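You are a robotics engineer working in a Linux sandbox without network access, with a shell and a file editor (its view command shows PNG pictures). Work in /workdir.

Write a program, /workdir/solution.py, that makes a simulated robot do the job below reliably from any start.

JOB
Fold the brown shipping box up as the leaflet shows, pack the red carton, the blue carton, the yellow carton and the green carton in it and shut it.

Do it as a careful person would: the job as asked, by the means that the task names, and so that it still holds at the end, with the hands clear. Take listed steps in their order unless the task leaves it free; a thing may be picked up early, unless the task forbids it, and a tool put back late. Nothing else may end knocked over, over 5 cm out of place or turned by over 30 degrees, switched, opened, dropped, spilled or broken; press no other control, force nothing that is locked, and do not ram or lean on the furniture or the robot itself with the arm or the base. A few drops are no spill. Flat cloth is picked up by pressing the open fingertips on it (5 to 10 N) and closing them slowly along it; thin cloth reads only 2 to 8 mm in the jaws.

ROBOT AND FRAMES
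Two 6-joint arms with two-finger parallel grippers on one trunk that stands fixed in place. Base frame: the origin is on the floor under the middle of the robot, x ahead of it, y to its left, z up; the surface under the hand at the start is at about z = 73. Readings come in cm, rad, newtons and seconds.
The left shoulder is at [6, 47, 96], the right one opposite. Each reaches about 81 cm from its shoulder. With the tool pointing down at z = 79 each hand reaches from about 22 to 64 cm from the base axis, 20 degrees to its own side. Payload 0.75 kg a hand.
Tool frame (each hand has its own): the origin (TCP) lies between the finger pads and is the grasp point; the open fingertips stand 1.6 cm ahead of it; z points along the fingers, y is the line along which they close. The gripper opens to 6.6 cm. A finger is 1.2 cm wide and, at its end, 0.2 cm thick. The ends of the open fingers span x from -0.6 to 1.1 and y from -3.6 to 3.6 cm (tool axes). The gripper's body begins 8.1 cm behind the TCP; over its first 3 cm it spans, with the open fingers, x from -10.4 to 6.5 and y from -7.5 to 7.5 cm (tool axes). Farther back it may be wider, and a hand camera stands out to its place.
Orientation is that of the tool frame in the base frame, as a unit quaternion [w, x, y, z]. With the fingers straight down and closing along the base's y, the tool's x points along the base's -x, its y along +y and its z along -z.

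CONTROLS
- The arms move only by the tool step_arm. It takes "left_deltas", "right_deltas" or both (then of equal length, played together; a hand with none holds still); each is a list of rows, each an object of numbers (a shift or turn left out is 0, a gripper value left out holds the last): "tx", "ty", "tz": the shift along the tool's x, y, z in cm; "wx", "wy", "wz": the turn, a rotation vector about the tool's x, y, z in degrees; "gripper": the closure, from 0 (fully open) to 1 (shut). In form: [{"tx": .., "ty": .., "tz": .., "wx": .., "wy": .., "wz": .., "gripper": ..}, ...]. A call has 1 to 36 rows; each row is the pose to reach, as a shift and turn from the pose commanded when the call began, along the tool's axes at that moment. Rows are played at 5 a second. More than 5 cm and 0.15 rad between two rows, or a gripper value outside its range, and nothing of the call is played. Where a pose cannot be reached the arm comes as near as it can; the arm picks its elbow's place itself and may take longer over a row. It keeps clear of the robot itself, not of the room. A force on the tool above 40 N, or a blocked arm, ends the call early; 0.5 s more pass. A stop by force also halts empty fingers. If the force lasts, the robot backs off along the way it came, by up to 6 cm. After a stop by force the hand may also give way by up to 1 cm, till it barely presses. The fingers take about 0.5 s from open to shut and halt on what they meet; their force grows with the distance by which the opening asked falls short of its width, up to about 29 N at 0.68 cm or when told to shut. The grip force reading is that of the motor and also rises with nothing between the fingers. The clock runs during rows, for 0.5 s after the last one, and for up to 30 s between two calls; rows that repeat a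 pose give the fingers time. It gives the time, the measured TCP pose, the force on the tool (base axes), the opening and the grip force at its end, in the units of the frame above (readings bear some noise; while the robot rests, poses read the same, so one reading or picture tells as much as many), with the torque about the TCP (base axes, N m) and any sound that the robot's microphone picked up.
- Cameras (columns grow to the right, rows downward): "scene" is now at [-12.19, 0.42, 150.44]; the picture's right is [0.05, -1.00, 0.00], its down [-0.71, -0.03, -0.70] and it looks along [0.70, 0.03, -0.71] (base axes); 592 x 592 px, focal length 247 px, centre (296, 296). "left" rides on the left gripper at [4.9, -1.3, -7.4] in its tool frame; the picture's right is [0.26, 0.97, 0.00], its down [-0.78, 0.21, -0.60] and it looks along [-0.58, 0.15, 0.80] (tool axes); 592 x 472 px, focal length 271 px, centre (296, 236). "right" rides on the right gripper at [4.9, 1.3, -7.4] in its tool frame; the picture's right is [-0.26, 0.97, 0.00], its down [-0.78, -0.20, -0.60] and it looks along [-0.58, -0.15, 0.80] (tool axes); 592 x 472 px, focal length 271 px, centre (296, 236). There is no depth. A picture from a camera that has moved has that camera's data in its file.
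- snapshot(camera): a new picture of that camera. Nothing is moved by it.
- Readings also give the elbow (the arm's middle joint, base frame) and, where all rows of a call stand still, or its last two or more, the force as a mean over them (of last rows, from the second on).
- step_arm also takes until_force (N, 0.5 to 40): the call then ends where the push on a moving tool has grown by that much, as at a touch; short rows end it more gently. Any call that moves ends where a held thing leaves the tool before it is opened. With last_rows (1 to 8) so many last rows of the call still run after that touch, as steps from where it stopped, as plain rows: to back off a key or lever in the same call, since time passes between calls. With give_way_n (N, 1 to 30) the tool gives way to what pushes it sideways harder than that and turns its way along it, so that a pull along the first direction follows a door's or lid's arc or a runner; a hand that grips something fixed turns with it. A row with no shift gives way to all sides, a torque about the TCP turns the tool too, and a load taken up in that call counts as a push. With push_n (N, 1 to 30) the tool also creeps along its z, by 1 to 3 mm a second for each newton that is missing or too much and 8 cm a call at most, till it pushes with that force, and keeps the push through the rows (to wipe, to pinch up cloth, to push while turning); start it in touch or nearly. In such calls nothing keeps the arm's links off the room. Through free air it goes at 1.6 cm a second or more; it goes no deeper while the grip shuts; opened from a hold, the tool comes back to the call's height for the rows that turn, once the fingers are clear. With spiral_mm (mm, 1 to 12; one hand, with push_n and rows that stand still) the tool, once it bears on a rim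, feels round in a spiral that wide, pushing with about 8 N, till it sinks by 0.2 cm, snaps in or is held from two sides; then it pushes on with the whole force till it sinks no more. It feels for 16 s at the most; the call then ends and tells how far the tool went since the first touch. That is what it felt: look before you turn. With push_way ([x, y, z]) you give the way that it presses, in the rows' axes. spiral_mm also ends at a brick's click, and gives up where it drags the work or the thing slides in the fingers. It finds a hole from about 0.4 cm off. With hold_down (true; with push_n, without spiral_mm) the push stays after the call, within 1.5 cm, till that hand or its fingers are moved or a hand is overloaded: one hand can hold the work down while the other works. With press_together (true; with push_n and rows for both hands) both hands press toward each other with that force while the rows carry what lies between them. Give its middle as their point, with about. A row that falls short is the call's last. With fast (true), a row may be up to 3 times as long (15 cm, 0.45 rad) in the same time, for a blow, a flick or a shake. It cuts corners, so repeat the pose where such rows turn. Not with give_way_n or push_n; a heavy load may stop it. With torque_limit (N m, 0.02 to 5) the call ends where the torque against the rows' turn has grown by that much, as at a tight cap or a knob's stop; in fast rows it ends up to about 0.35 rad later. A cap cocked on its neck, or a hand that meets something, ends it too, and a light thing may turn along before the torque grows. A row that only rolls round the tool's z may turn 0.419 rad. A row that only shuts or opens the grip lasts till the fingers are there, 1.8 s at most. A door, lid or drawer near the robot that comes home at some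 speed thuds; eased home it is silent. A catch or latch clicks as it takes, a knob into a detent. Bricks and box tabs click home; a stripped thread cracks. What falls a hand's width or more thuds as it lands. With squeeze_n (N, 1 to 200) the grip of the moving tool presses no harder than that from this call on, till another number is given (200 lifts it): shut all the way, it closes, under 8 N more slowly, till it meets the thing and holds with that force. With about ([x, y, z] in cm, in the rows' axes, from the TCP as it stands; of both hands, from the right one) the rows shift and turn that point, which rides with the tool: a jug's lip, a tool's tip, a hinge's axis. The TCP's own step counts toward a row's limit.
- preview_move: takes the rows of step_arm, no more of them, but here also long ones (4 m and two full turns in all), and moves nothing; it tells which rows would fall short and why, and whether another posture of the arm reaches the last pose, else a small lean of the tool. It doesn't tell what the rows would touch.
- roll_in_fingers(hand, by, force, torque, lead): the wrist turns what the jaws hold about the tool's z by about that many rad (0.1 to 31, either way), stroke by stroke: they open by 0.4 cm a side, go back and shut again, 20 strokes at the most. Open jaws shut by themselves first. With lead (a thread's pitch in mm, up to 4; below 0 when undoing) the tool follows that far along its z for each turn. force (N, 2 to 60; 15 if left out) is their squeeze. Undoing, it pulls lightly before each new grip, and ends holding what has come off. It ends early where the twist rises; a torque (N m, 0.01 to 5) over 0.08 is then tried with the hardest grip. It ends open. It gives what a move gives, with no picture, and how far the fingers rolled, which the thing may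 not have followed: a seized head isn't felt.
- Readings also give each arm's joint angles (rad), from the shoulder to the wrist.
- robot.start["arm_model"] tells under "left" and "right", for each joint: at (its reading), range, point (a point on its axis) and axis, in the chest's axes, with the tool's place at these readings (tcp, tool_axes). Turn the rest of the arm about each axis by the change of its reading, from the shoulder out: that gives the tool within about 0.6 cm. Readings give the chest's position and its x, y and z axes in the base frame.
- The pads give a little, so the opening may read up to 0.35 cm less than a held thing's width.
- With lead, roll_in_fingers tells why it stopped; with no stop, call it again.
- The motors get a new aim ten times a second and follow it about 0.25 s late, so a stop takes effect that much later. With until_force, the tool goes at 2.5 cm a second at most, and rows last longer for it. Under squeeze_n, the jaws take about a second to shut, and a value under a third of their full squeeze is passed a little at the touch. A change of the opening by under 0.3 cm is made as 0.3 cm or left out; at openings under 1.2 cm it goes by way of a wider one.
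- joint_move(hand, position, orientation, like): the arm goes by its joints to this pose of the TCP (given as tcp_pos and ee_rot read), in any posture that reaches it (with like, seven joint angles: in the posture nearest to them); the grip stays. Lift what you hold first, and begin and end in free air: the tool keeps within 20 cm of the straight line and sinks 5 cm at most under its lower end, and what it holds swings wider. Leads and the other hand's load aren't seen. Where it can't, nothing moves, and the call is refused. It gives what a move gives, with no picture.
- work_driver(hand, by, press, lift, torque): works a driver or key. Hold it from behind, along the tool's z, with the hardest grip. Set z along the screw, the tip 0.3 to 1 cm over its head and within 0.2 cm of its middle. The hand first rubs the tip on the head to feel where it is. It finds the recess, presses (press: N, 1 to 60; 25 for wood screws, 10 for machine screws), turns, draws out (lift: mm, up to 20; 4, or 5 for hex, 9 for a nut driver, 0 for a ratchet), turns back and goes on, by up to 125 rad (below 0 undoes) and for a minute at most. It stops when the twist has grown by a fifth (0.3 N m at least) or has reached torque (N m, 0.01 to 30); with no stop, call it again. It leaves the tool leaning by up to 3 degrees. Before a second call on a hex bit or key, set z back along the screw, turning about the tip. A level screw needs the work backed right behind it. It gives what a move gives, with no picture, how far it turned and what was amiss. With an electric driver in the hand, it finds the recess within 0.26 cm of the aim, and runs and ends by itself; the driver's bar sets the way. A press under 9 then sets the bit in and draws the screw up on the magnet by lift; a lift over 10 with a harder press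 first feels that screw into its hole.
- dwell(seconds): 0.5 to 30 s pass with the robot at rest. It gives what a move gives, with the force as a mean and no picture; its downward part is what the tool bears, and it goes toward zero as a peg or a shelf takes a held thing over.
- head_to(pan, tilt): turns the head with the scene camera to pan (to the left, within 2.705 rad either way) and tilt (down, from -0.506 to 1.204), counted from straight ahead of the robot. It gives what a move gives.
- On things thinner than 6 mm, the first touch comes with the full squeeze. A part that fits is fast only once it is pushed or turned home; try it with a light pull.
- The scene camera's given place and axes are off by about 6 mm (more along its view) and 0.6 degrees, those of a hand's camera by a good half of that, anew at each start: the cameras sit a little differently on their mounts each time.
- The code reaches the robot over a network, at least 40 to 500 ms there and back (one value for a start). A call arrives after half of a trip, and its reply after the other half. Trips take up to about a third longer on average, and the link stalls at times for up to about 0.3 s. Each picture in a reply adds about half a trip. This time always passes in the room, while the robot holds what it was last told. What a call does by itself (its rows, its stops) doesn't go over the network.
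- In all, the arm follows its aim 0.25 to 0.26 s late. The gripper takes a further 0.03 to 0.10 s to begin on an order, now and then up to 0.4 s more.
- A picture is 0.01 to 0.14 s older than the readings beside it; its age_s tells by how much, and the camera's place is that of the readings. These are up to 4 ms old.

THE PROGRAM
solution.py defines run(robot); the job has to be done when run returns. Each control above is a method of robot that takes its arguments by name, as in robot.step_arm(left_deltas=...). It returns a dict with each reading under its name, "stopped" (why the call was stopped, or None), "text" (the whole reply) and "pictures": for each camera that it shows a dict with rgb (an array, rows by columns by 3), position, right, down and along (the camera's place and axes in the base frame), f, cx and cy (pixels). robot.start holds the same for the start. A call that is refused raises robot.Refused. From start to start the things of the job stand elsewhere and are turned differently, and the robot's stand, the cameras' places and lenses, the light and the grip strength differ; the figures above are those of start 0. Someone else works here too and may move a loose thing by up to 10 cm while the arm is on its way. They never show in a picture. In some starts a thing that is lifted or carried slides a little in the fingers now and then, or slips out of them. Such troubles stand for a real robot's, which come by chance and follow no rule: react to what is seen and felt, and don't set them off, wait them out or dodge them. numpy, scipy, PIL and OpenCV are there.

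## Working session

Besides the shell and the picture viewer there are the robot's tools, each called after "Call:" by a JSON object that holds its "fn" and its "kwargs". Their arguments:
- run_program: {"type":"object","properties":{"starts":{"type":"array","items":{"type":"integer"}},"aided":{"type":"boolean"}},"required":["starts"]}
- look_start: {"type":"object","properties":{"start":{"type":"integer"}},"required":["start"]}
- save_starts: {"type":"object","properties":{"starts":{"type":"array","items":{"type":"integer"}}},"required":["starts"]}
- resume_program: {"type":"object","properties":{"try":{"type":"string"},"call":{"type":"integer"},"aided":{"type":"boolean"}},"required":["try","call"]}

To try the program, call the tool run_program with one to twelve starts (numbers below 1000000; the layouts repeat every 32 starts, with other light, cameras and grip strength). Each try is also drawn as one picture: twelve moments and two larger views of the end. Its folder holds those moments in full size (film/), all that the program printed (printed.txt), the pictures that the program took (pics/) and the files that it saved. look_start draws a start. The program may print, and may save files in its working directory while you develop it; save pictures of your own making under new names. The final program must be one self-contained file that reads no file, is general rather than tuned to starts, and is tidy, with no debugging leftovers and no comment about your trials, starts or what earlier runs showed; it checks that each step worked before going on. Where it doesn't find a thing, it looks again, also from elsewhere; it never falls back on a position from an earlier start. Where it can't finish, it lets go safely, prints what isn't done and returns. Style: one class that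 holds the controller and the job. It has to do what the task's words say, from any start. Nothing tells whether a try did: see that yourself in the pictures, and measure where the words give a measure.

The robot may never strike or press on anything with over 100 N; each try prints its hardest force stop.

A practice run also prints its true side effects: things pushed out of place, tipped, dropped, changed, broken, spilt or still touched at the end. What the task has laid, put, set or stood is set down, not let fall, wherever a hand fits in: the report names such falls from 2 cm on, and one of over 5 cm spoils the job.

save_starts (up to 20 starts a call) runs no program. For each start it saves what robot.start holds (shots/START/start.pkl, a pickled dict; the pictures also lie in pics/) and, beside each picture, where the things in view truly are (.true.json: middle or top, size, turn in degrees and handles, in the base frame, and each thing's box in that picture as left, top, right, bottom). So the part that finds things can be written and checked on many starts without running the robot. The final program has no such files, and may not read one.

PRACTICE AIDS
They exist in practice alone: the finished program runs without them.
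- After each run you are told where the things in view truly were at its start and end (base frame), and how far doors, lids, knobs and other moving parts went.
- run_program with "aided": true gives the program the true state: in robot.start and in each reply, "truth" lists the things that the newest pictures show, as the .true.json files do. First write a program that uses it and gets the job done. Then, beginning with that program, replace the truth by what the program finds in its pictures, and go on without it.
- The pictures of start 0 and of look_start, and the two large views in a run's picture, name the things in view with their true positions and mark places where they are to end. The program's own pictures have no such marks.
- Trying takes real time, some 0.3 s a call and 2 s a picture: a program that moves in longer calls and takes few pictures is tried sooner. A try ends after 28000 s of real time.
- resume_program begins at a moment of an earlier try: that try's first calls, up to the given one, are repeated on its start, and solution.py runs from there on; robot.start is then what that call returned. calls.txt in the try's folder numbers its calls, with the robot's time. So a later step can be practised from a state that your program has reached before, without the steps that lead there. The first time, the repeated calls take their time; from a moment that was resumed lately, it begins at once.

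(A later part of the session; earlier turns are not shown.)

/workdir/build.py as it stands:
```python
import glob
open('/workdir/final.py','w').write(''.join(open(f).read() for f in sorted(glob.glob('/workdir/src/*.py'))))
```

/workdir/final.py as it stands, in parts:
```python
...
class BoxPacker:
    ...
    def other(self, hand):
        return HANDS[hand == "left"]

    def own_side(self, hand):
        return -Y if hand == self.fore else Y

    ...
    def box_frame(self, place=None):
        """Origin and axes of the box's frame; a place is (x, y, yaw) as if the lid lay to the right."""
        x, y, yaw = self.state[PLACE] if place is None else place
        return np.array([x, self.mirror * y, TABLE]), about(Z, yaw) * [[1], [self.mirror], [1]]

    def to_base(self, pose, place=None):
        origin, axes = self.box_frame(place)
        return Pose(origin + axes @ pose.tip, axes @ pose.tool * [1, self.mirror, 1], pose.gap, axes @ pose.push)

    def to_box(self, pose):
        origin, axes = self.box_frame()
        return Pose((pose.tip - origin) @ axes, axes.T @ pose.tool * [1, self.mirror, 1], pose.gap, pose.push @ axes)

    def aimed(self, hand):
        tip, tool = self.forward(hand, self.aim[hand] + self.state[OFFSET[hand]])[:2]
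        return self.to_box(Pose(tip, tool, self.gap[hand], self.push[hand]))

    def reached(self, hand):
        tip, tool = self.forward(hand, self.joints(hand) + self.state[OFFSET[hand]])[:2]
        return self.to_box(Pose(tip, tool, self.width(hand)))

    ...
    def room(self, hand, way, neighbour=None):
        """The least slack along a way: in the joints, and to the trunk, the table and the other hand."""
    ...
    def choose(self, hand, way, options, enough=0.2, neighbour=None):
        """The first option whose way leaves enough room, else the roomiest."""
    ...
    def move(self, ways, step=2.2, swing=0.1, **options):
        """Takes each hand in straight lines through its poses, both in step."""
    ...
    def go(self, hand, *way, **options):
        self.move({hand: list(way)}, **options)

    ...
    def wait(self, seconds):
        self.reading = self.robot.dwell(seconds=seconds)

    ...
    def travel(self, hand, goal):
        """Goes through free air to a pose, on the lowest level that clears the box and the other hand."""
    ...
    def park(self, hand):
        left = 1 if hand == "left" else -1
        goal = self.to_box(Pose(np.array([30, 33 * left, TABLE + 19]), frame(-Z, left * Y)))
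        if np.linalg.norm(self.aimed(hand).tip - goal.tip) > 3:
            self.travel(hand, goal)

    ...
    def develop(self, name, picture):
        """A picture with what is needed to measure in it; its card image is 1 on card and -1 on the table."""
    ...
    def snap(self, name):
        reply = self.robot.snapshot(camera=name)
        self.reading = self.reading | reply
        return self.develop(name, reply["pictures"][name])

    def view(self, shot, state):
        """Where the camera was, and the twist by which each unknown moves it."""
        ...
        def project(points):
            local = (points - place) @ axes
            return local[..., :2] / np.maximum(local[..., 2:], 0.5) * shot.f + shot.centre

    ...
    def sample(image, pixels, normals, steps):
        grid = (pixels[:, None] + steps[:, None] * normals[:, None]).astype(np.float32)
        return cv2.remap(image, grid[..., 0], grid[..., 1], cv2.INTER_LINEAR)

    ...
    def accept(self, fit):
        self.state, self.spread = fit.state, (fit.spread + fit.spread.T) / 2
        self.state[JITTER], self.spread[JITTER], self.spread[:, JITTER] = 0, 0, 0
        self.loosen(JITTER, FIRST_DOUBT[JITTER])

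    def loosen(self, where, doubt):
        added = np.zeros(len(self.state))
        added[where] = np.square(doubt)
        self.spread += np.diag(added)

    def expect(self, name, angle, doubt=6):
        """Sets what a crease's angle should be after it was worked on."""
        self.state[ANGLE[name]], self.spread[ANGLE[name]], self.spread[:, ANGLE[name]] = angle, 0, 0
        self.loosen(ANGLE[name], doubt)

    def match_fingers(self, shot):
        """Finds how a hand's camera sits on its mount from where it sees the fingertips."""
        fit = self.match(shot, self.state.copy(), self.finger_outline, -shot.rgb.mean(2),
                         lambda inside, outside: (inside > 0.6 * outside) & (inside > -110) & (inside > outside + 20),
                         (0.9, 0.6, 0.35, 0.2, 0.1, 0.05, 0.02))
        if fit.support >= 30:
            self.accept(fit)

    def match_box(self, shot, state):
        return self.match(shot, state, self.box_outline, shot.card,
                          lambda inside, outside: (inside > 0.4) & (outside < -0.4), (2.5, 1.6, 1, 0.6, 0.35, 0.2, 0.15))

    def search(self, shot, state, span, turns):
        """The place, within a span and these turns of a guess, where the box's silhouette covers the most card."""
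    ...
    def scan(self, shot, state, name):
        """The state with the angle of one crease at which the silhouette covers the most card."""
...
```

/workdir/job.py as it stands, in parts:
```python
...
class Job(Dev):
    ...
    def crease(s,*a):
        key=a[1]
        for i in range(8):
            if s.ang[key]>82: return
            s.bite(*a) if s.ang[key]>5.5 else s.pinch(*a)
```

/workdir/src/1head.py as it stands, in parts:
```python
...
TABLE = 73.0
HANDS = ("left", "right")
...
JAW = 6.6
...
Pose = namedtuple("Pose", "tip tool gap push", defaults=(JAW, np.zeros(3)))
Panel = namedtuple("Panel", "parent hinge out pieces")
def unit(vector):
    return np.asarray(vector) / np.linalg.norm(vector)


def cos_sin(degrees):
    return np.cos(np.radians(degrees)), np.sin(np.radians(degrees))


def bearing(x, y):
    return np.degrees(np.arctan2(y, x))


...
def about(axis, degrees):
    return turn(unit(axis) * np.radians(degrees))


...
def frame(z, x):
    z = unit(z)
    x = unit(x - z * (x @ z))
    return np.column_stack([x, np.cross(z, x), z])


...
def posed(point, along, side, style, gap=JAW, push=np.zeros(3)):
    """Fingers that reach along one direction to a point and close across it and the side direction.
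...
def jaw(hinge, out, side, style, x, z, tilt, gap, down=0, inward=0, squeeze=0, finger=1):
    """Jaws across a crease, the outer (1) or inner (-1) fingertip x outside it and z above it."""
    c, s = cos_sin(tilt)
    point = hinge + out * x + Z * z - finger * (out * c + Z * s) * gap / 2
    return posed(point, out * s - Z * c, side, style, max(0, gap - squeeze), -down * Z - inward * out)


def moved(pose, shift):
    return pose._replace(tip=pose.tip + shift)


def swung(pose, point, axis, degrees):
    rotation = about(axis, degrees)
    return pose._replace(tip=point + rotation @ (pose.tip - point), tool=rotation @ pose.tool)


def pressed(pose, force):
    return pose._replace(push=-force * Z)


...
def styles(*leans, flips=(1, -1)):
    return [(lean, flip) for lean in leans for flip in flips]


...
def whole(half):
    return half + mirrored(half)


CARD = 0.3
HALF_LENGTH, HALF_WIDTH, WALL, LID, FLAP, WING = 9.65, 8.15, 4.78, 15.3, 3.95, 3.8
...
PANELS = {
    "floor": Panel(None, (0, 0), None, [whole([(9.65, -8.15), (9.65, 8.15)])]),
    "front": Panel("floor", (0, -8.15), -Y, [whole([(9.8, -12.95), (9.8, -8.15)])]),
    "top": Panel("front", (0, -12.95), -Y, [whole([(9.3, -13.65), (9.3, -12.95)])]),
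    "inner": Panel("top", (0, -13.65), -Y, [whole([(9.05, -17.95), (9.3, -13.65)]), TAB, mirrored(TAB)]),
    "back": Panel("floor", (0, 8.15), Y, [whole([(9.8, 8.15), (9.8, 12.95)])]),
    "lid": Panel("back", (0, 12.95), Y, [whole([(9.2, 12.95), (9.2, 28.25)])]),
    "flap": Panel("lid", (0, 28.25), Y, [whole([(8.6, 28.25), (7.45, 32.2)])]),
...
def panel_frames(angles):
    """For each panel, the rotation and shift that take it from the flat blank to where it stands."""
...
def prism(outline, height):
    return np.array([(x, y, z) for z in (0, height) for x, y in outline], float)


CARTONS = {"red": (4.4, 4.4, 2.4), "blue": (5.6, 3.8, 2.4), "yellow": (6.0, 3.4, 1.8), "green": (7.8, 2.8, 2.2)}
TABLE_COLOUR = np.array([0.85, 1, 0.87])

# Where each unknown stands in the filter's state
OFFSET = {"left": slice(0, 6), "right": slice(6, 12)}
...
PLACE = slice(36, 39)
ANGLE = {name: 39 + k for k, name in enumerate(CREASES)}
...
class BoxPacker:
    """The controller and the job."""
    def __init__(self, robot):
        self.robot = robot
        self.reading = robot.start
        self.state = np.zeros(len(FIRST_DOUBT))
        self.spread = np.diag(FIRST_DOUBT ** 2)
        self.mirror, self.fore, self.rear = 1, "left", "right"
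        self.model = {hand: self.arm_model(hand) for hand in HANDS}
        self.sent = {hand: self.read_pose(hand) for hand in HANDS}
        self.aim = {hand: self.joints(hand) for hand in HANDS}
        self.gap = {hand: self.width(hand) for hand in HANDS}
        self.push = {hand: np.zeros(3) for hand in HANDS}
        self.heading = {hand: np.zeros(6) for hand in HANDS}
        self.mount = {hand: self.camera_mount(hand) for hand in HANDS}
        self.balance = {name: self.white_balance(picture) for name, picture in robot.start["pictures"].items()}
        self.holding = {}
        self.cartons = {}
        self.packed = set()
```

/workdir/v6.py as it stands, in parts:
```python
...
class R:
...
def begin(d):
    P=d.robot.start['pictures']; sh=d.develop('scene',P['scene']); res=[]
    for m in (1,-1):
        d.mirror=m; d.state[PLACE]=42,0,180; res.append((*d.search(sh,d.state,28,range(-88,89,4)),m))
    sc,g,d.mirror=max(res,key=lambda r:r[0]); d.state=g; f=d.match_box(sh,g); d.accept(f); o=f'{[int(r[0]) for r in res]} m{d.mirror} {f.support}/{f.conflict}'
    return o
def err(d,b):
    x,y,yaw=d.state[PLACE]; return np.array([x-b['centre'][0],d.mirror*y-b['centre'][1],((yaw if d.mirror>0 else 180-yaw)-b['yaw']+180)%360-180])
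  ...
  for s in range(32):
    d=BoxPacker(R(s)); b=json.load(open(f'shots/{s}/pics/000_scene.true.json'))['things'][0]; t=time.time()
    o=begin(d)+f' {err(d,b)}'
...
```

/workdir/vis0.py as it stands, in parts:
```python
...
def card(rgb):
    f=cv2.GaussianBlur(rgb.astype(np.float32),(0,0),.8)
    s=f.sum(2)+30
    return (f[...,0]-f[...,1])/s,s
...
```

```bash
cd /workdir && cat > src/4look.py <<'E'

    # Looking for the box

    def viewing(self, hand, eye, target, toward):
        """The pose with the hand's camera at eye, mounted toward a direction, and the target clear of the fingers."""
        (origin, axes), (place, mount) = self.box_frame(), self.mount[hand]
        tool = frame(axes @ np.subtract(target, eye), axes @ toward) @ frame(mount @ [0, -0.28, 1], X).T
        return self.to_box(Pose(origin + axes @ eye - tool @ place, tool))

    def take_view(self, hand, target, eye, towards=(-X, X)):
        """Brings the hand's camera as near to eye as it gets."""
        home = self.to_box(Pose(self.model[hand].points[0], np.eye(3))).tip - eye
        poses = [self.viewing(hand, eye + nearer * unit(home * [0.3, 1, 0]), target, toward)
                 for nearer in (0, 5, 10, 15, 21) for toward in (*towards, -self.own_side(hand))]
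        self.travel(hand, self.choose(hand, lambda pose: [pose], poses, 0.1))

    @staticmethod
    def is_sound(fit):
        return fit.support >= 35 and fit.conflict <= 3 + 0.15 * fit.support

    def observe(self, camera, *creases, span=12):
        """Measures the box in a new picture, with a search if it is not where expected; tells if it was found."""
        shot, spread = self.snap(camera), self.spread.copy()
        for searching in (False, True):
            state = self.state.copy()
            if searching:
                self.loosen(PLACE, np.array([0.4, 0.4, 1.2]) * span)
                state = self.search(shot, state, span, np.arange(-3, 3.1, 1 / 3) * span)[1]
            for name in creases:
                state = self.scan(shot, state, name)
                self.loosen(ANGLE[name], 3 + abs(state[ANGLE[name]] - self.angle(name)))
            fit = self.match_box(shot, state)
            if self.is_sound(fit):
                self.accept(fit)
                return True
            self.spread = spread.copy()
        return False

    def survey(self, hand, *creases, y=0):
        """Measures the box from above after it was touched, from elsewhere too if need be."""
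        self.loosen(PLACE, (0.6, 0.6, 2))
        self.loosen(slice(PLACE.stop, None), 0.3 + 1.5 * (abs(self.state[PLACE.stop:]) > 5))
        for aside in (np.zeros(3), 7 * Y + 5 * Z, -7 * Y + 5 * Z):
            self.take_view(hand, y * Y, y * Y + 34 * Z + aside)
            if self.observe(hand, *creases):
                return
            self.park(hand)
            self.observe("scene", *creases, span=16)
        raise RuntimeError("the box is not seen")

    def approach(self, hand, way, options, enough=0.2, neighbour=None):
        """Chooses how to go about a way, travels to its first pose and checks from there that the box has stayed."""
        option = self.choose(hand, way, options, enough, neighbour)
        self.travel(hand, way(option)[0])
        for camera in (hand, "scene"):
            self.loosen(PLACE, (0.12, 0.12, 0.3))
            fit = self.match_box(self.snap(camera), self.state.copy())
            if fit.conflict > 10 + 0.5 * fit.support:
                raise RuntimeError("the box is not where it was")
            self.accept(fit)
            if fit.support >= 20:
                break
        return option

    def find_blank(self, shot):
        """Finds the flat blank anywhere on the table, with its lid to either side."""
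        found = []
        for self.mirror in (1, -1):
            self.state[PLACE] = 42, 0, 180
            found.append((*self.search(shot, self.state, 28, range(-88, 89, 4)), self.mirror))
        _, self.state, self.mirror = max(found, key=lambda result: result[0])
        self.fore, self.rear = HANDS[::self.mirror]
        fit = self.match_box(shot, self.state.copy())
        if self.is_sound(fit):
            self.accept(fit)
        return self.is_sound(fit)

    def calibrate(self):
        """Learns the errors of both arms and all cameras by looking at the flat blank from several postures."""
        pictures = self.robot.start["pictures"]
        for hand in HANDS:
            self.match_fingers(self.develop(hand, pictures[hand]))
        if not self.find_blank(self.develop("scene", pictures["scene"])):
            for hand in HANDS:
                self.park(hand)
            if not any(self.find_blank(self.snap(camera)) for camera in ("scene", *HANDS)):
                raise RuntimeError("the flat box is not seen")
        for hand in (self.fore, self.rear):
            self.park(self.other(hand))
            own, seen = self.own_side(hand), 0
            middle = 7 * Y + 8 * own
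            for target, eye, toward in ((0 * X, 36 * Z, X), (0 * X, 4 * own + 34 * Z, -X),
                                        (6 * own, 6 * own + 27 * Z, -own), (-4 * X, 5 * X + 16 * own + 27 * Z, own),
                                        (4 * X, -10 * X + 9 * own + 28 * Z, X), (0 * X, 10 * X + 28 * Z, -X + own)):
                self.take_view(hand, middle + target, middle + eye, (toward,))
                shot = self.snap(hand)
                self.match_fingers(shot)
                fit = self.match_box(shot, self.search(shot, self.state, 8, range(-9, 10, 3))[1])
                if self.is_sound(fit):
                    self.accept(fit)
                    seen += 1
                elif not self.observe("scene"):
                    self.park(hand)
                    self.observe("scene")
            if seen < 3:
                raise RuntimeError(f"the {hand} hand does not see the flat box")
        self.park(self.rear)

    # Looking for the cartons

    def spot_carton(self, shot, name):
        """The best match of a carton in a picture, as (overlap, (x, y, yaw) in the base frame)."""
        red, green, blue = shot.rgb.transpose(2, 0, 1)
        colour = {"red": np.minimum(red - green, red - 2 * green + blue) / 0.3,
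                  "blue": (blue - np.maximum(red, green)) / 0.17,
                  "yellow": np.minimum(2 * green - red - blue, 0.6 * (red - blue)) / 0.2,
                  "green": np.minimum(green - red, 1.6 * (green - blue)) / 0.28}[name]
        mask = (colour > shot.rgb.max(2) + 20).astype(np.uint8)
        mask = cv2.morphologyEx(mask, cv2.MORPH_CLOSE, np.ones((3, 3) if shot.name == "scene" else (7, 7)))
        view, (length, width, height) = self.view(shot, self.state), CARTONS[name]
        corners = prism(whole([(length / 2, -width / 2), (length / 2, width / 2)]), height)
        best = 0, None
        for contour in cv2.findContours(mask, cv2.RETR_EXTERNAL, cv2.CHAIN_APPROX_NONE)[0]:
            blob = cv2.convexHull((contour + np.array([[-0.4, 0], [0.4, 0], [0, -0.4], [0, 0.4]]))
                                  .reshape(-1, 2).astype(np.float32))
            ray = view.axes @ [*(contour[:, 0].mean(0) - shot.centre) / shot.f, 1]
            x, y, _ = view.place + ray * (TABLE + height / 2 - view.place[2]) / min(ray[2], -0.01)

            def mismatch(place, blob=blob):
                outline = cv2.convexHull(view.project(corners @ about(Z, 20 * place[2]).T + [*place[:2], TABLE])
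                                         .astype(np.float32))
                shared = cv2.intersectConvexConvex(outline, blob)[0]
                return 1 - shared / (cv2.contourArea(outline) + cv2.contourArea(blob) - shared)

            if len(contour) < 12 or not (15 < x < 78 and abs(y) < 68):
                continue
            guess = min((np.array([x, y, yaw / 20]) for yaw in range(0, 180, 15)), key=mismatch)
            if mismatch(guess) < 0.6:
                result = minimize(mismatch, guess, method="Nelder-Mead", options=dict(
                    initial_simplex=guess + 0.4 * np.eye(4, 3), xatol=0.02, fatol=0.002))
                if 1 - result.fun > best[0]:
                    best = 1 - result.fun, result.x * [1, 1, 20]
        return best

    def note_cartons(self, shot, names, least=0.72):
        """Notes the places of those cartons that a picture shows, and gives their names."""
        matches = {name: self.spot_carton(shot, name) for name in names}
        seen = {name: place for name, (overlap, place) in matches.items() if overlap > least}
        self.cartons.update(seen)
        return set(seen)

    def find_cartons(self, names):
        missing = set(names) - self.note_cartons(self.snap("scene"), names)
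        for x, y in ((42, 34), (56, 28), (32, 42), (40, 12), (56, 44)):
            for hand in HANDS:
                if missing and hand not in self.holding:
                    target = self.to_box(Pose(np.array([x, y if hand == "left" else -y, TABLE]), np.eye(3))).tip
                    self.take_view(hand, target, target + 34 * Z + (x - 40) / 2 * X, (X, -X))
                    missing -= self.note_cartons(self.snap(hand), missing, 0.66)
                    self.park(hand)
        if missing:
            raise RuntimeError(f"the {missing.pop()} carton is not seen")
E
cat > src/5fold.py <<'E'

    # Steps that are checked and repeated

    def until(self, aim, done, step, *creases, tries=4):
        """Repeats a step until its aim is seen to be reached; after trouble, lets go and looks again first."""
        for _ in range(tries):
            if done():
                return
            try:
                step()
            except RuntimeError as trouble:
                print(f"{aim}: {trouble}")
                self.let_go(*HANDS)
                self.observe("scene", span=16)
                self.survey(self.fore, *creases, y=4)
                self.park(self.fore)
        if not done():
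            raise RuntimeError(f"{aim} did not succeed")

    def let_go(self, *hands):
        for hand in hands:
            pose = pressed(self.aimed(hand), 0)
            self.holding.pop(hand, None)
            if pose.tip[2] < 7 or pose.gap < 4:
                pose = pose._replace(gap=max(4, pose.gap))
                self.go(hand, pose, pose, squeeze_n=200)
                ways = [[pose, moved(pose, 6 * unit(Z - share * pose.tool[:, 2]))] for share in (1, 0, 5)]
                self.go(hand, max(ways, key=lambda way: min(0, self.room(hand, way)))[1])
        for hand in hands:
            self.park(hand)

    # Holding and moving the box

    def hold_down(self, hand, y, gap):
        """Presses the box onto the table with two spaced fingertips."""
        def way(style):
            pose = posed(np.array([0, y, CARD]), -Z, self.own_side(hand), style, gap)
            return [moved(pose, 8 * Z), moved(pose, 0.3 * Z), pose, pressed(pose, 20)]

        if self.holding.get(hand) != y:
            self.let_go(*HANDS)
            self.go(hand, *way(self.approach(hand, way, styles(38, 44, 30, 22, flips=(1,)), 0.12)), step=1.2)
            self.holding[hand] = y

    def grip_wall(self, hand, point, side, leans, further):
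        """Takes a standing wall by its faces, in a way that leaves room for what further(grip) then does."""
        def way(style):
            pose = posed(point + 2 * Z, -Z, side, style, 4)
            return [moved(pose, 6 * Z), pose, *further(pose)]

        hover, pose = way(self.approach(hand, way, styles(*leans), 0.14))[:2]
        self.go(hand, hover, pose)
        self.go(hand, pose._replace(gap=0))

    def grip_near_wall(self, y, further):
        self.grip_wall(self.rear, np.array([HALF_LENGTH, y, 0.15]), Y, (22, 26, 18, 42), further)

    def hold_front(self, spot):
        """Has the fore hand hold the box down by its rolled front wall, at this spot."""
        if self.holding.get(self.fore) != "front":
            self.let_go(*HANDS)
            self.grip_wall(self.fore, -7.8 * Y, X, (0, 10, -10, 20), lambda grip: [self.carried(grip, spot)])
            self.go(self.fore, pressed(self.aimed(self.fore), 12))
            self.holding[self.fore] = "front"
        if not self.is_at(spot):
            self.slide(self.fore, spot)

    def is_at(self, spot, slack=0.9):
        x, y, yaw = self.state[PLACE] - spot
        return np.hypot(x, y) < slack and abs(yaw) < 3 * slack

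    def carried(self, pose, spot):
        return self.to_box(self.to_base(pose, spot))

    def slide(self, hand, spot):
        """Moves the box, which the hand grips, over the table."""
        start = self.aimed(hand)
        goal = self.carried(start, spot)
        self.go(hand, pressed(start, 0), moved(pressed(goal, 0), 0.1 * Z), goal, step=1, swing=0.04)
        self.state[PLACE] = spot
        self.loosen(PLACE, (0.4, 0.4, 1.5))

    def drag(self, spot):
        """Moves the flat blank with the fingertips of both hands; they slip, so they go farther than it has to."""
        def way(hand, option):
            point, lean = option
            start = posed(np.array([*point, CARD]), -Z, self.own_side(hand), (lean, 1), 1.5)
            end = self.carried(start, self.state[PLACE] + gain * (spot - self.state[PLACE]))
            return [moved(start, 6 * Z), moved(start, 0.5 * Z), start, pressed(start, 15),
                    pressed(end, 15), end, moved(end, 5 * Z)]

        ends = [Pose(y * Y, np.eye(3)) for y in (-9, 20)]
        gain = min(1.8, 11 / max(np.linalg.norm(self.carried(end, spot).tip - end.tip) for end in ends))
        options = {hand: [((x, y), lean) for lean in (12, 28) for y in ys for x in (0, 6, -6)]
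                   for hand, ys in ((self.fore, (-9, -15)), (self.rear, (20, 26, 13)))}
        chosen = {hand: self.approach(hand, partial(way, hand), options[hand], 0.1) for hand in options}
        ways = {hand: way(hand, option) for hand, option in chosen.items()}
        self.move({hand: poses[:4] for hand, poses in ways.items()}, step=1.2)
        self.move({hand: poses[4:] for hand, poses in ways.items()}, step=0.8)
        self.state[PLACE] += gain / 1.8 * (spot - self.state[PLACE])
        self.loosen(PLACE, (2, 2, 6))
        self.let_go(*HANDS)
        self.observe("scene")

    def carry(self, spot):
        self.grip_near_wall(3, lambda grip: [self.carried(grip, spot), moved(self.carried(grip, spot), 6 * Z)])
        self.slide(self.rear, spot)
        self.let_go(self.rear)

    def bring(self, spot, slack=0.9):
        """Moves the box to a spot, by whatever it offers to hold on to."""
        def step():
            self.let_go(*HANDS)
            if self.angle("top") > 45:
                self.hold_front(spot)
                self.let_go(self.fore)
            elif self.angle("near wall") > 65:
                self.carry(spot)
            else:
                self.drag(spot)
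            self.survey(self.fore, y=4)

        self.until("moving the box", lambda: self.is_at(spot, slack), step, tries=7)

    # The side walls

    @staticmethod
    def bite_path(length, start, top, most):
        """How the jaws fold a panel while the inner fingertip pins the card.

        Gives that fingertip's distance from the crease, and (panel's angle, jaws' tilt, gap) along the
        way. The outer pad first sticks to the panel's edge, then lets it slide as the jaws close.
        """
        c, s = cos_sin(start)
        pin, stuck_at = min(5.2, 5.9 - length * c - CARD / 2 * s), length * s - 0.25

        def jaws(angle):
            c, s = cos_sin(angle)
            edge = np.array([length * c + CARD / 2 * s + pin, length * s - CARD / 2 * (c + 1)])
            stuck = bearing(*edge) - np.degrees(np.arcsin(min(1, stuck_at / np.linalg.norm(edge))))
            tilt = min(most, max(stuck, angle - 75))
            ct, st = cos_sin(tilt)
            gap = (edge @ [ct + 0.07 * st, st - 0.07 * ct] if angle - tilt < 86
                   else (CARD / 2 * (1 + c) + pin * s) / (s * ct - c * st))
            return tilt, gap, stuck

        end = start
        while end < top and (jaws(end + 1)[2] < most or end - most > 47):
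            end += 1
        return pin, [(angle, *jaws(angle)[:2]) for angle in np.linspace(start, end, 9)]

    def bite(self, hand, name, along, length, top, helper=None):
        """Folds a panel on the table further between the jaws; a helper lifts one that is still flat."""
        panel, start = PANELS[name], 12 if helper else self.angle(name)
        hinge = np.array([*panel.hinge, 0]) + along * Y

        def inner(option, pin, tilt, gap, *forces, up=0):
            return jaw(hinge, panel.out, self.own_side(hand), (option[0], 1), -pin, CARD + up, tilt, gap, *forces,
                       finger=-1)

        def way(option):
            pin, path = self.bite_path(length, start, top, option[1])
            return [inner(option, pin, path[0][1], min(JAW, path[0][2] + 1.3), up=8),
                    *(inner(option, pin + 0.6 * (tilt > 9), tilt, gap) for _, tilt, gap in path[::4])]

        leans = (30, 35, 24) if helper else (12, 6, 24, 35, 0)
        option = self.approach(hand, way, [(lean, most) for most in (42, 32) for lean in leans],
                               neighbour=helper and helper.pose)
        pin, path = self.bite_path(length, start, top, option[1])
        at, (_, tilt, gap) = partial(inner, option), path[0]
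        wide = min(JAW, gap + 1.3)
        self.go(hand, at(pin, tilt, wide, up=length * cos_sin(start)[1] + 1), at(pin, tilt, wide, up=0.6), step=1.2)
        if helper:
            leaving = helper.lift()
            hinge = hinge - 0.3 * panel.out
        self.go(hand, at(pin, tilt, wide, up=0.2), at(pin, tilt, wide, 16), step=0.5)
        self.go(hand, *[at(pin, tilt, gap, 16, 4, 0.9)] * 3, squeeze_n=9)
        if helper:
            self.go(self.other(hand), *leaving, step=1, squeeze_n=9)
        for angle, tilt, gap in path:
            self.go(hand, at(pin, tilt, gap, np.interp(angle, (120, 145), (16, 26)), 4,
                             np.interp(angle, (50, 90, 125, 145), (0.9, 0.3, 0.3, 0.6))),
                    swing=0.025, squeeze_n=9 if angle < 125 else 20)
        self.expect(name, 0.58 * angle - 3)
        self.go(hand, at(pin, tilt, min(JAW, gap + 1.5), 10), at(pin, tilt, min(JAW, gap + 3), 8),
                at(pin, tilt - 5, JAW, 2), at(pin - 0.3, tilt / 2, JAW, up=0.5), at(pin - 0.8, 0, JAW, up=2),
                at(pin - 0.8, 0, JAW, up=7), step=0.6, squeeze_n=200)

    def pinch(self, hand, at):
        """Lifts the edge of a flat side wall a little, and gives the way to let go of it.

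        The outer fingertip lies on the table against the edge, the inner one on the box's floor. Their
        heights are felt first, as the tilt at which both touch must be met closely.
        """
        def fingertips():
            pose, ideal = self.reached(hand), at(0, 0, 0, 0)
            half = pose.tool[:, 1] * np.sign(pose.tool[0, 1]) * pose.gap / 2
            return pose.tip - ideal.tip + half, pose.tip - ideal.tip - half

        def inner(pin, *rest, up=0):
            return at(edge - WALL - pin, floor + up, *rest, finger=-1)

        def lifted(angle):
            pin, (c, s) = JAW - WALL - 0.45 - 0.015 * angle, cos_sin(angle)
            across = np.array([WALL * c + CARD / 2 * s + pin, WALL * s + CARD / 2 * (1 - c) + table - floor])
            return pin, bearing(*across), np.linalg.norm(across)

        clear = WALL + 0.7
        self.go(hand, at(clear, 2, 2, JAW), at(clear, 0.55, 2, JAW), at(clear, 0.55, 2, JAW, 15), step=0.8,
                squeeze_n=200)
        floor = fingertips()[1][2]
        self.go(hand, at(clear, 0.55, 2, JAW), at(clear, 0, -6, JAW), at(clear, 0, -6, JAW, 6), step=0.6)
        table = fingertips()[0][2]
        tilt = np.degrees(np.arcsin((table - floor) / JAW)) - 0.3
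        self.go(hand, at(clear, table, -6, JAW, 5), at(WALL - 0.3, table, -6, JAW, 5, 2), step=0.3)
        edge, pin = fingertips()[0][0], JAW - WALL
        self.go(hand, inner(pin, tilt, JAW, 6), inner(pin, tilt, JAW, 18))
        self.go(hand, inner(pin - 0.35, tilt, JAW - 0.35, 18, 5, 0.3))
        self.go(hand, *(inner(*lifted(angle), 18, 5, 0.35) for angle in (4, 8, 12.5)), swing=0.012)
        pin, tilt, gap = lifted(12.5)
        return [inner(pin, tilt, gap + 0.2, 4), inner(pin, tilt, JAW, up=0.5), inner(pin - 0.5, 0, JAW, up=3),
                inner(pin - 0.5, 0, JAW, up=8)]

    def start_near_wall(self):
        """The rear hand pinches the flat near wall up far enough for the fore hand to bite it."""
        def at(style, *rest, **more):
            return jaw(np.array([HALF_LENGTH, 5.8, 0]), X, Y, style, *rest, **more)

        def way(style):
            return [at(style, WALL + 0.7, 8, 2, JAW), at(style, WALL + 0.7, 0, -6, JAW), at(style, WALL - 1, 1, 10, JAW)]

        self.bring(FLAT_SPOT, 1.3)
        self.park(self.fore)
        at = partial(at, self.approach(self.rear, way, styles(30, 35, 40, flips=(1,)), 0.14))
        helper = SimpleNamespace(pose=at(WALL, 0, 0, JAW), lift=partial(self.pinch, self.rear, at))
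        self.bite(self.fore, "near wall", -5.8, WALL, 140, helper)
        self.park(self.rear)
        self.survey(self.fore, "near wall")

    def start_far_wall(self):
        """The fore hand holds the far wall flat while the rear hand tips the box's floor up."""
        def heaved(grip, angle):
            wrist = swung(grip, grip.tip - 2 * Z, -Y, 0.6 * angle)
            return moved(wrist, swung(moved(grip, -2 * Z), pivot, -Y, angle).tip - grip.tip + 2 * Z)

        def way(style):
            pose = posed(pivot - 2.2 * X + 0.2 * Z, -Z, -Y, style, 0)
            return [moved(pose, 8 * Z), moved(pose, 0.5 * Z), pose, pressed(pose, 18)]

        pivot = np.array([-HALF_LENGTH, -4, 0.1])
        self.bring(WALL_SPOT)
        self.park(self.fore)
        self.grip_near_wall(5, lambda grip: [heaved(grip, 27), heaved(grip, 54)])
        hold = way(self.approach(self.fore, way, styles(25, 15, 35, flips=(1,))))
        self.go(self.fore, *hold, step=1.2)
        grip = self.aimed(self.rear)
        self.go(self.rear, *(heaved(grip, angle) for angle in (*range(6, 55, 6), 54, 54, 45, 36, 27)), step=0.8)
        self.expect("far wall", 22)
        self.move({self.fore: [hold[2], moved(hold[2], 4 * Z), hold[0]],
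                   self.rear: [heaved(grip, angle) for angle in (25, 12, 0)]}, step=1)
        self.let_go(self.rear)
        self.survey(self.fore, "far wall")

    def raise_side_wall(self, name, spot, start):
        def step():
            if self.angle(name) < 11:
                return start()
            self.bring(spot, 2.5)
            self.park(self.rear)
            self.bite(self.fore, name, -5, WALL, 140 if self.angle(name) < 70 else 148)
            self.survey(self.fore, name, name[:-4] + "front ear", name[:-4] + "back ear")

        self.until(f"raising the {name}", lambda: self.angle(name) > 83.5, step, name, tries=9)

    # The ears

    def twist_ear(self, name):
        """Takes an ear by its faces from above and turns it well past square, as it springs back."""
        wall, outward = PANELS[PANELS[name].parent].out, PANELS[name].out
        hand = self.fore if "front" in name else self.rear

        def at(style, angle, gap=0, up=0, place=None):
            (c, s), (ca, sa), (cp, sp) = cos_sin(87), cos_sin(angle), cos_sin(angle if place is None else place)
            rising, inward = wall * c + Z * s, Z * c - wall * s
            point = HALF_LENGTH * wall + 7.8 * outward + (0.15 + up) * Z + 2.4 * rising + 4.4 * (outward * cp + inward * sp)
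            return posed(point, -rising, outward * ca + inward * sa, style, gap)

        def way(style):
            place = self.angle(name)
            start = max(place, -5)
            return [at(style, start, 4, 5, place), at(style, start, 4, 0, place), at(style, start, 2, 0, place),
                    *(at(style, angle) for angle in (*np.linspace(start, 154, 14), 154, 154, 138, 122, 106, 90)),
                    at(style, 90, 3), at(style, 90, 3, 5)]

        self.bring(WALL_SPOT if hand == self.fore else EAR_SPOT)
        self.hold_down(self.other(hand), -11.5 * outward[1], 6)
        poses = way(self.approach(hand, way, styles(0, -10, 10)))
        self.go(hand, *poses[:2])
        self.go(hand, *poses[2:4], step=0.6)
        self.expect(name, 86, 2)
        self.go(hand, *poses[4:-1], swing=0.08)
        self.go(hand, poses[-1])
        self.survey(hand, name)

    # The front wall

    def fork_up(self, hand, hinge, length, pivot, rise, sag, top, rest):
        """Swings the free end of the blank up and back with open jaws.

        The other hand, which grips the box, first tips it about a pivot so that the end rises off the table.
        """
        holder, out = self.other(hand), np.sign(hinge[1]) * Y
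        tilt = np.degrees(rise / (abs(hinge[1] - pivot) + length))
        lift, lowest = rise - length * cos_sin(tilt)[1], np.degrees(np.arcsin(rise / length))

        def at(style, angle, up=0, away=0):
            (c, s), (ct, st) = cos_sin(angle), cos_sin(max(48, angle))
            return jaw(hinge, out, X, style, length * c - 2.6 * ct + away, up + length * s - 2.6 * st, -42, 4.6)

        def way(style):
            return [at(style, tilt, lift + 3, 3.5), at(style, tilt, lift - sag, 3.5),
                    *(at(style, angle) for angle in np.linspace(lowest, top, 5))]

        def tipped(share):
            return swung(grip, pivot * Y, np.cross(out, Z), share * tilt)

        at = partial(at, self.approach(hand, way, styles(0, 15, -15)))
        grip, shares = pressed(self.aimed(holder), 0), np.linspace(1, 0, 5)
        self.move({holder: [grip, tipped(1)], hand: [at(tilt, lift + 3, 3.5), at(tilt, lift - sag, 3.5)]},
                  step=0.8, swing=0.03)
        self.go(hand, at(tilt, lift - sag), step=0.8)
        self.move({holder: [*map(tipped, shares), pressed(grip, 14)],
                   hand: [at(np.degrees(np.arcsin((rise - share * lift) / length)), share * lift) for share in shares]},
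                  step=0.6)
        self.go(hand, *map(at, (*np.linspace(lowest, top, 14), top, top, *np.linspace(top, rest, 8))), step=1.3)
        self.go(hand, at(rest, 0.5, 1.5), at(rest, 4, 5), step=1.2)

    def crease_front(self):
        self.bring(FRONT_SPOT)
        self.let_go(*HANDS)
        self.grip_near_wall(3, lambda grip: [swung(grip, 32.2 * Y, -X, 5)])
        self.expect("front", 0, 0.5)
        self.fork_up(self.fore, np.array([3, -HALF_WIDTH, CARD / 2]), 10, 32.2, 4.5, 1.3, 92, 56)
        self.expect("front", 48)
        self.let_go(self.rear)
        self.survey(self.fore, "front", y=-4)

    def roll_front(self):
        """Stands the front wall up with the outer finger and rolls its inner half over the ears with the other."""
        hand, at = self.fore, partial(jaw, np.array([0, -HALF_WIDTH, CARD / 2]), -Y, X)

        def way(style):
            poses = [at(style, 8.5 * c + 0.3, 8.5 * s, -42, 5.9, finger=-1)
                     for c, s in map(cos_sin, np.linspace(self.angle("front") - 12, 84, 4))]
            for dip, tilt in ((-90, -42), (-60, -42), (-30, -38), (0, -30), (25, -20), (45, -12), (65, -4)):
                (c, s), (ct, st) = cos_sin(dip), cos_sin(min(90, dip + 90))
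                x, z = 0.7 * st + 3.1 * c + CARD / 2 * s, 4.8 + 0.7 * ct - 3.1 * s + CARD / 2 * c
                gap = 5.9 if dip < 0 else (x + np.interp(dip, (0, 25, 45), (0.85, 0.45, 0.25))) / cos_sin(tilt)[0]
                poses.append(at(style, -x, z, tilt, gap, np.interp(dip, (-90, -30, 25), (0, 6, 9)),
                                np.interp(dip, (-30, 25), (4, 0)), finger=-1))
            return [moved(poses[0], -2 * Y + 2 * Z), moved(poses[0], -2 * Y), *poses]

        def clamp(tilt, gap):
            return at(style, 0.15, 1.65, tilt, gap, squeeze=JAW)

        self.bring(FRONT_SPOT, 1.5)
        self.hold_down(self.rear, 3, 2)
        style = self.approach(hand, lambda style: way(style)[:11], styles(0, 15))
        poses = way(style)
        self.go(hand, *poses[:7], step=1)
        self.go(hand, *poses[7:], step=0.4)
        self.go(hand, at(style, 0.15, 1.65, 4, 2.4), step=0.4)
        self.go(hand, clamp(4, 2), clamp(4, 2))
        if self.width(hand) > 1.3:
            self.go(hand, *(clamp(*pair) for pair in ((-2, 1.8), (-8, 1.5), (-14, 1.3), (-7, 1.1))), swing=0.04)
        self.go(hand, clamp(0, 1), clamp(0, 1), swing=0.04)
        for name, angle in (("front", 90), ("top", 85), ("inner", 95)):
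            self.expect(name, angle, 1)
        self.let_go(*HANDS)
        self.survey(hand, "front", "inner")

    def press_front(self):
        """Pushes the inner wall's tabs home into their slots."""
        def way(style):
            pose = posed(np.array([0, -7.9, 5.15]), -Z, -Y, style, 5)
            return [moved(pose, 5 * Z), moved(pose, 0.5 * Z), *[pressed(pose, 26)] * 3, pose, moved(pose, 4 * Z)]

        self.let_go(*HANDS)
        self.go(self.fore, *way(self.approach(self.fore, way, styles(0, 15))), step=0.8)
        self.expect("top", 90, 1)
        self.expect("inner", 90, 1)

    def close_front(self):
        def step():
            if self.angle("front") < 30:
                return self.crease_front()
            self.roll_front()
            if self.angle("front") > 80:
                self.press_front()
                self.survey(self.fore, "front")

        self.until("rolling the front wall", lambda: min(self.angle("front"), self.angle("top")) > 82, step,
                   "front", "inner", tries=6)
E
cat > src/6lid.py <<'E'

    # The lid's wings and flap

    def by_faces(self, name, along, style, angle, gap=0, aside=0, back=0, **changed):
        """Jaws astride a panel of the lid that stands at an angle, their tips close to its crease."""
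        panel = PANELS[name]
        rotation, shift = panel_frames(self.angles(**changed))["lid"]
        axis, (c, s) = abs(np.cross(panel.out, Z)), cos_sin(angle)
        rising, inward = panel.out * c + Z * s, Z * c - panel.out * s
        point = [*panel.hinge, CARD / 2] + along * axis + (0.4 if gap > 4 else 0.6) * rising - (gap / 2 - aside) * inward
        pose = posed(shift + rotation @ point, -rotation @ rising, rotation @ axis, style, gap)
        return moved(pose, -back * pose.tool[:, 2])

    def lift_lid(self):
        """Creases the back wall, so that the lid stays off the table."""
        self.hold_front(LID_SPOT)
        self.survey(self.rear, y=14)
        self.fork_up(self.rear, np.array([0, HALF_WIDTH, CARD / 2]), 24.05, -8.3, 6, 2, 90, 25)
        self.expect("back", 26)
        self.expect("lid", 1, 3)

    def fold_in_air(self, name):
        """Folds a wing or the flap of the raised lid by its faces."""
        def wing(style):
            at, start = partial(self.by_faces, name, 2.5, style), self.angle(name) + 40
            return [at(start, 4.6, 0.3, 5), at(start, 4.6, 0.3), *map(at, np.linspace(start, 133, 6)), at(133), at(108),
                    at(85), at(85, 2.5, 1.2), at(85, 2.5, 1.2, 6)]

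        def flap(style):
            def at(slope, *rest):
                return self.by_faces(name, 0, style, *rest, back=0, **{"lid": 0}) if slope is None else \
                    self.by_faces(name, 0, style, *rest, **{"back wall": slope, "lid": 0})

            slope, start = self.angle("back wall") + self.angle("lid"), self.angle(name) + 42
            return [at(slope, start, 4.6, 0.3, 5), at(slope, start, 4.6, 0.3), at(slope, start),
                    *(at(*pair) for pair in ((8, 70), (3, 100), (2, 141), (2, 141), (15, 110), (28, 68))),
                    at(28, 68, 3, 1.5), at(28, 68, 3, 1.5, 6)]

        if self.angle("back wall") + self.angle("lid") < 16:
            self.lift_lid()
        self.hold_front(FOLD_SPOTS[name])
        self.survey(self.rear, "back wall", y=14)
        way, options = (flap, styles(0, 15, 30, -15)) if name == "flap" else (wing, styles(30, 40, 20))
        poses = way(self.approach(self.rear, way, options))
        self.go(self.rear, *poses[:2])
        self.go(self.rear, poses[2], poses[2], step=0.5)
        self.expect(name, 70)
        self.go(self.rear, *poses[3:-1], step=1.2, swing=0.08)
        self.go(self.rear, poses[-1])
        self.survey(self.rear, "back wall", name, y=18)

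    def overfold_wing(self, name):
        """Bites a wing flat onto the lid, after which it leans inward enough to pass the side wall."""
        self.hold_front(PACK_SPOT)
        self.bite(self.rear, name, 0, WING, 166)
        self.expect(name, 98)
        self.expect("back wall", 0, 2)
        self.expect("lid", 0, 2)
        self.survey(self.rear, "back wall", name, y=18)

    # The cartons

    def carton_grip(self, name, place, option, up=0, gap=0):
        """The grip on a carton that lies at a place in the base frame."""
        lean, flip, quarter = option
        side = about(Z, place[2] + quarter)[:, 0]
        point = np.array([*place[:2], TABLE + CARTONS[name][2] / 3 + 0.1 + up])
        return self.to_box(posed(point, -Z, side, (lean, flip), gap))

    def move_carton(self, name, goal, floor=0, via=None):
        """Carries a carton low to a place in the base frame, over a wall from a place next to it, and sets it down."""
        length, width, _ = CARTONS[name]
        hand, gap = HANDS[int(self.cartons[name][1] < 0)], min(JAW, width + 2.2)

        def way(option):
            start, end = (partial(self.carton_grip, name, place, option[:3])
                          for place in (self.cartons[name], goal + [0, 0, option[2] * (option[3] - 1) + option[4]]))
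            crossing = [self.carton_grip(name, [*via, goal[2] + option[2] * (option[3] - 1) + option[4]], option[:3], up)
                        for up in (4.6, 6.3)] if via is not None else []
            return [start(9, gap), start(0, gap), start(), start(4.6), *crossing, end(6.3 if crossing else 4.6),
                    end(floor - 0.1), end(floor - 0.1, width + 0.9), end(8, width + 0.9)]

        options = [(lean, flip, quarter, 0, half) for lean in (0, 14, -14, 26, -26, 36, -36) for flip in (1, -1)
                   for quarter in ((0, 90) if length == width else (0,)) for half in (0, 180)]
        self.travel(hand, way(self.choose(hand, way, options))[0])
        before = self.cartons[name]
        if not self.note_cartons(self.snap(hand), [name], 0.6) or np.linalg.norm((self.cartons[name] - before)[:2]) > 4:
            self.park(hand)
            return self.find_cartons([name])
        poses = way(self.choose(hand, way, options))
        self.travel(hand, poses[0])
        self.go(hand, poses[1])
        self.go(hand, poses[2], squeeze_n=16)
        for stretch in (poses[3:4], poses[4:-3]):
            if abs(self.width(hand) - width) > 0.6:
                break
            self.go(hand, *stretch, step=1.8)
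        if abs(self.width(hand) - width) < 0.6:
            self.go(hand, poses[-3], step=1)
            self.go(hand, poses[-2], squeeze_n=200)
            self.go(hand, poses[-1])
            self.cartons[name] = goal
            if self.note_cartons(self.snap(hand), [name], 0.55):
                return self.park(hand)
        self.let_go(hand)
        self.find_cartons([name])

    def in_the_way(self, place, margin=0):
        return place[0] < 63 + margin and -44 - margin < self.mirror * place[1] < 34 + margin

    def free_place(self, name):
        """The nearest bit of bare table out of the way, within reach of the hand on a carton's side."""
        shots, here = [self.snap("scene")], self.cartons[name]
        hand, left = HANDS[int(here[1] < 0)], np.sign(here[1])
        target = self.to_box(Pose(np.array([40, 44 * left, TABLE]), np.eye(3))).tip
        self.take_view(hand, target, target + 36 * Z, (X, -X))
        shots.append(self.snap(hand))
        self.note_cartons(shots[-1], CARTONS)
        ring = np.array([[radius * c, radius * s, 0] for radius in (2, 5, 7) for c, s in map(cos_sin, range(0, 360, 30))])

        def cost(place):
            bare = max(np.mean(self.sample(shot.card, self.view(shot, self.state).project(ring + [*place, TABLE]),
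                                           np.zeros((len(ring), 2)), np.zeros(1)) < -0.4) for shot in shots)
            crowd = min(np.linalg.norm(other[:2] - place) for key, other in self.cartons.items() if key != name)
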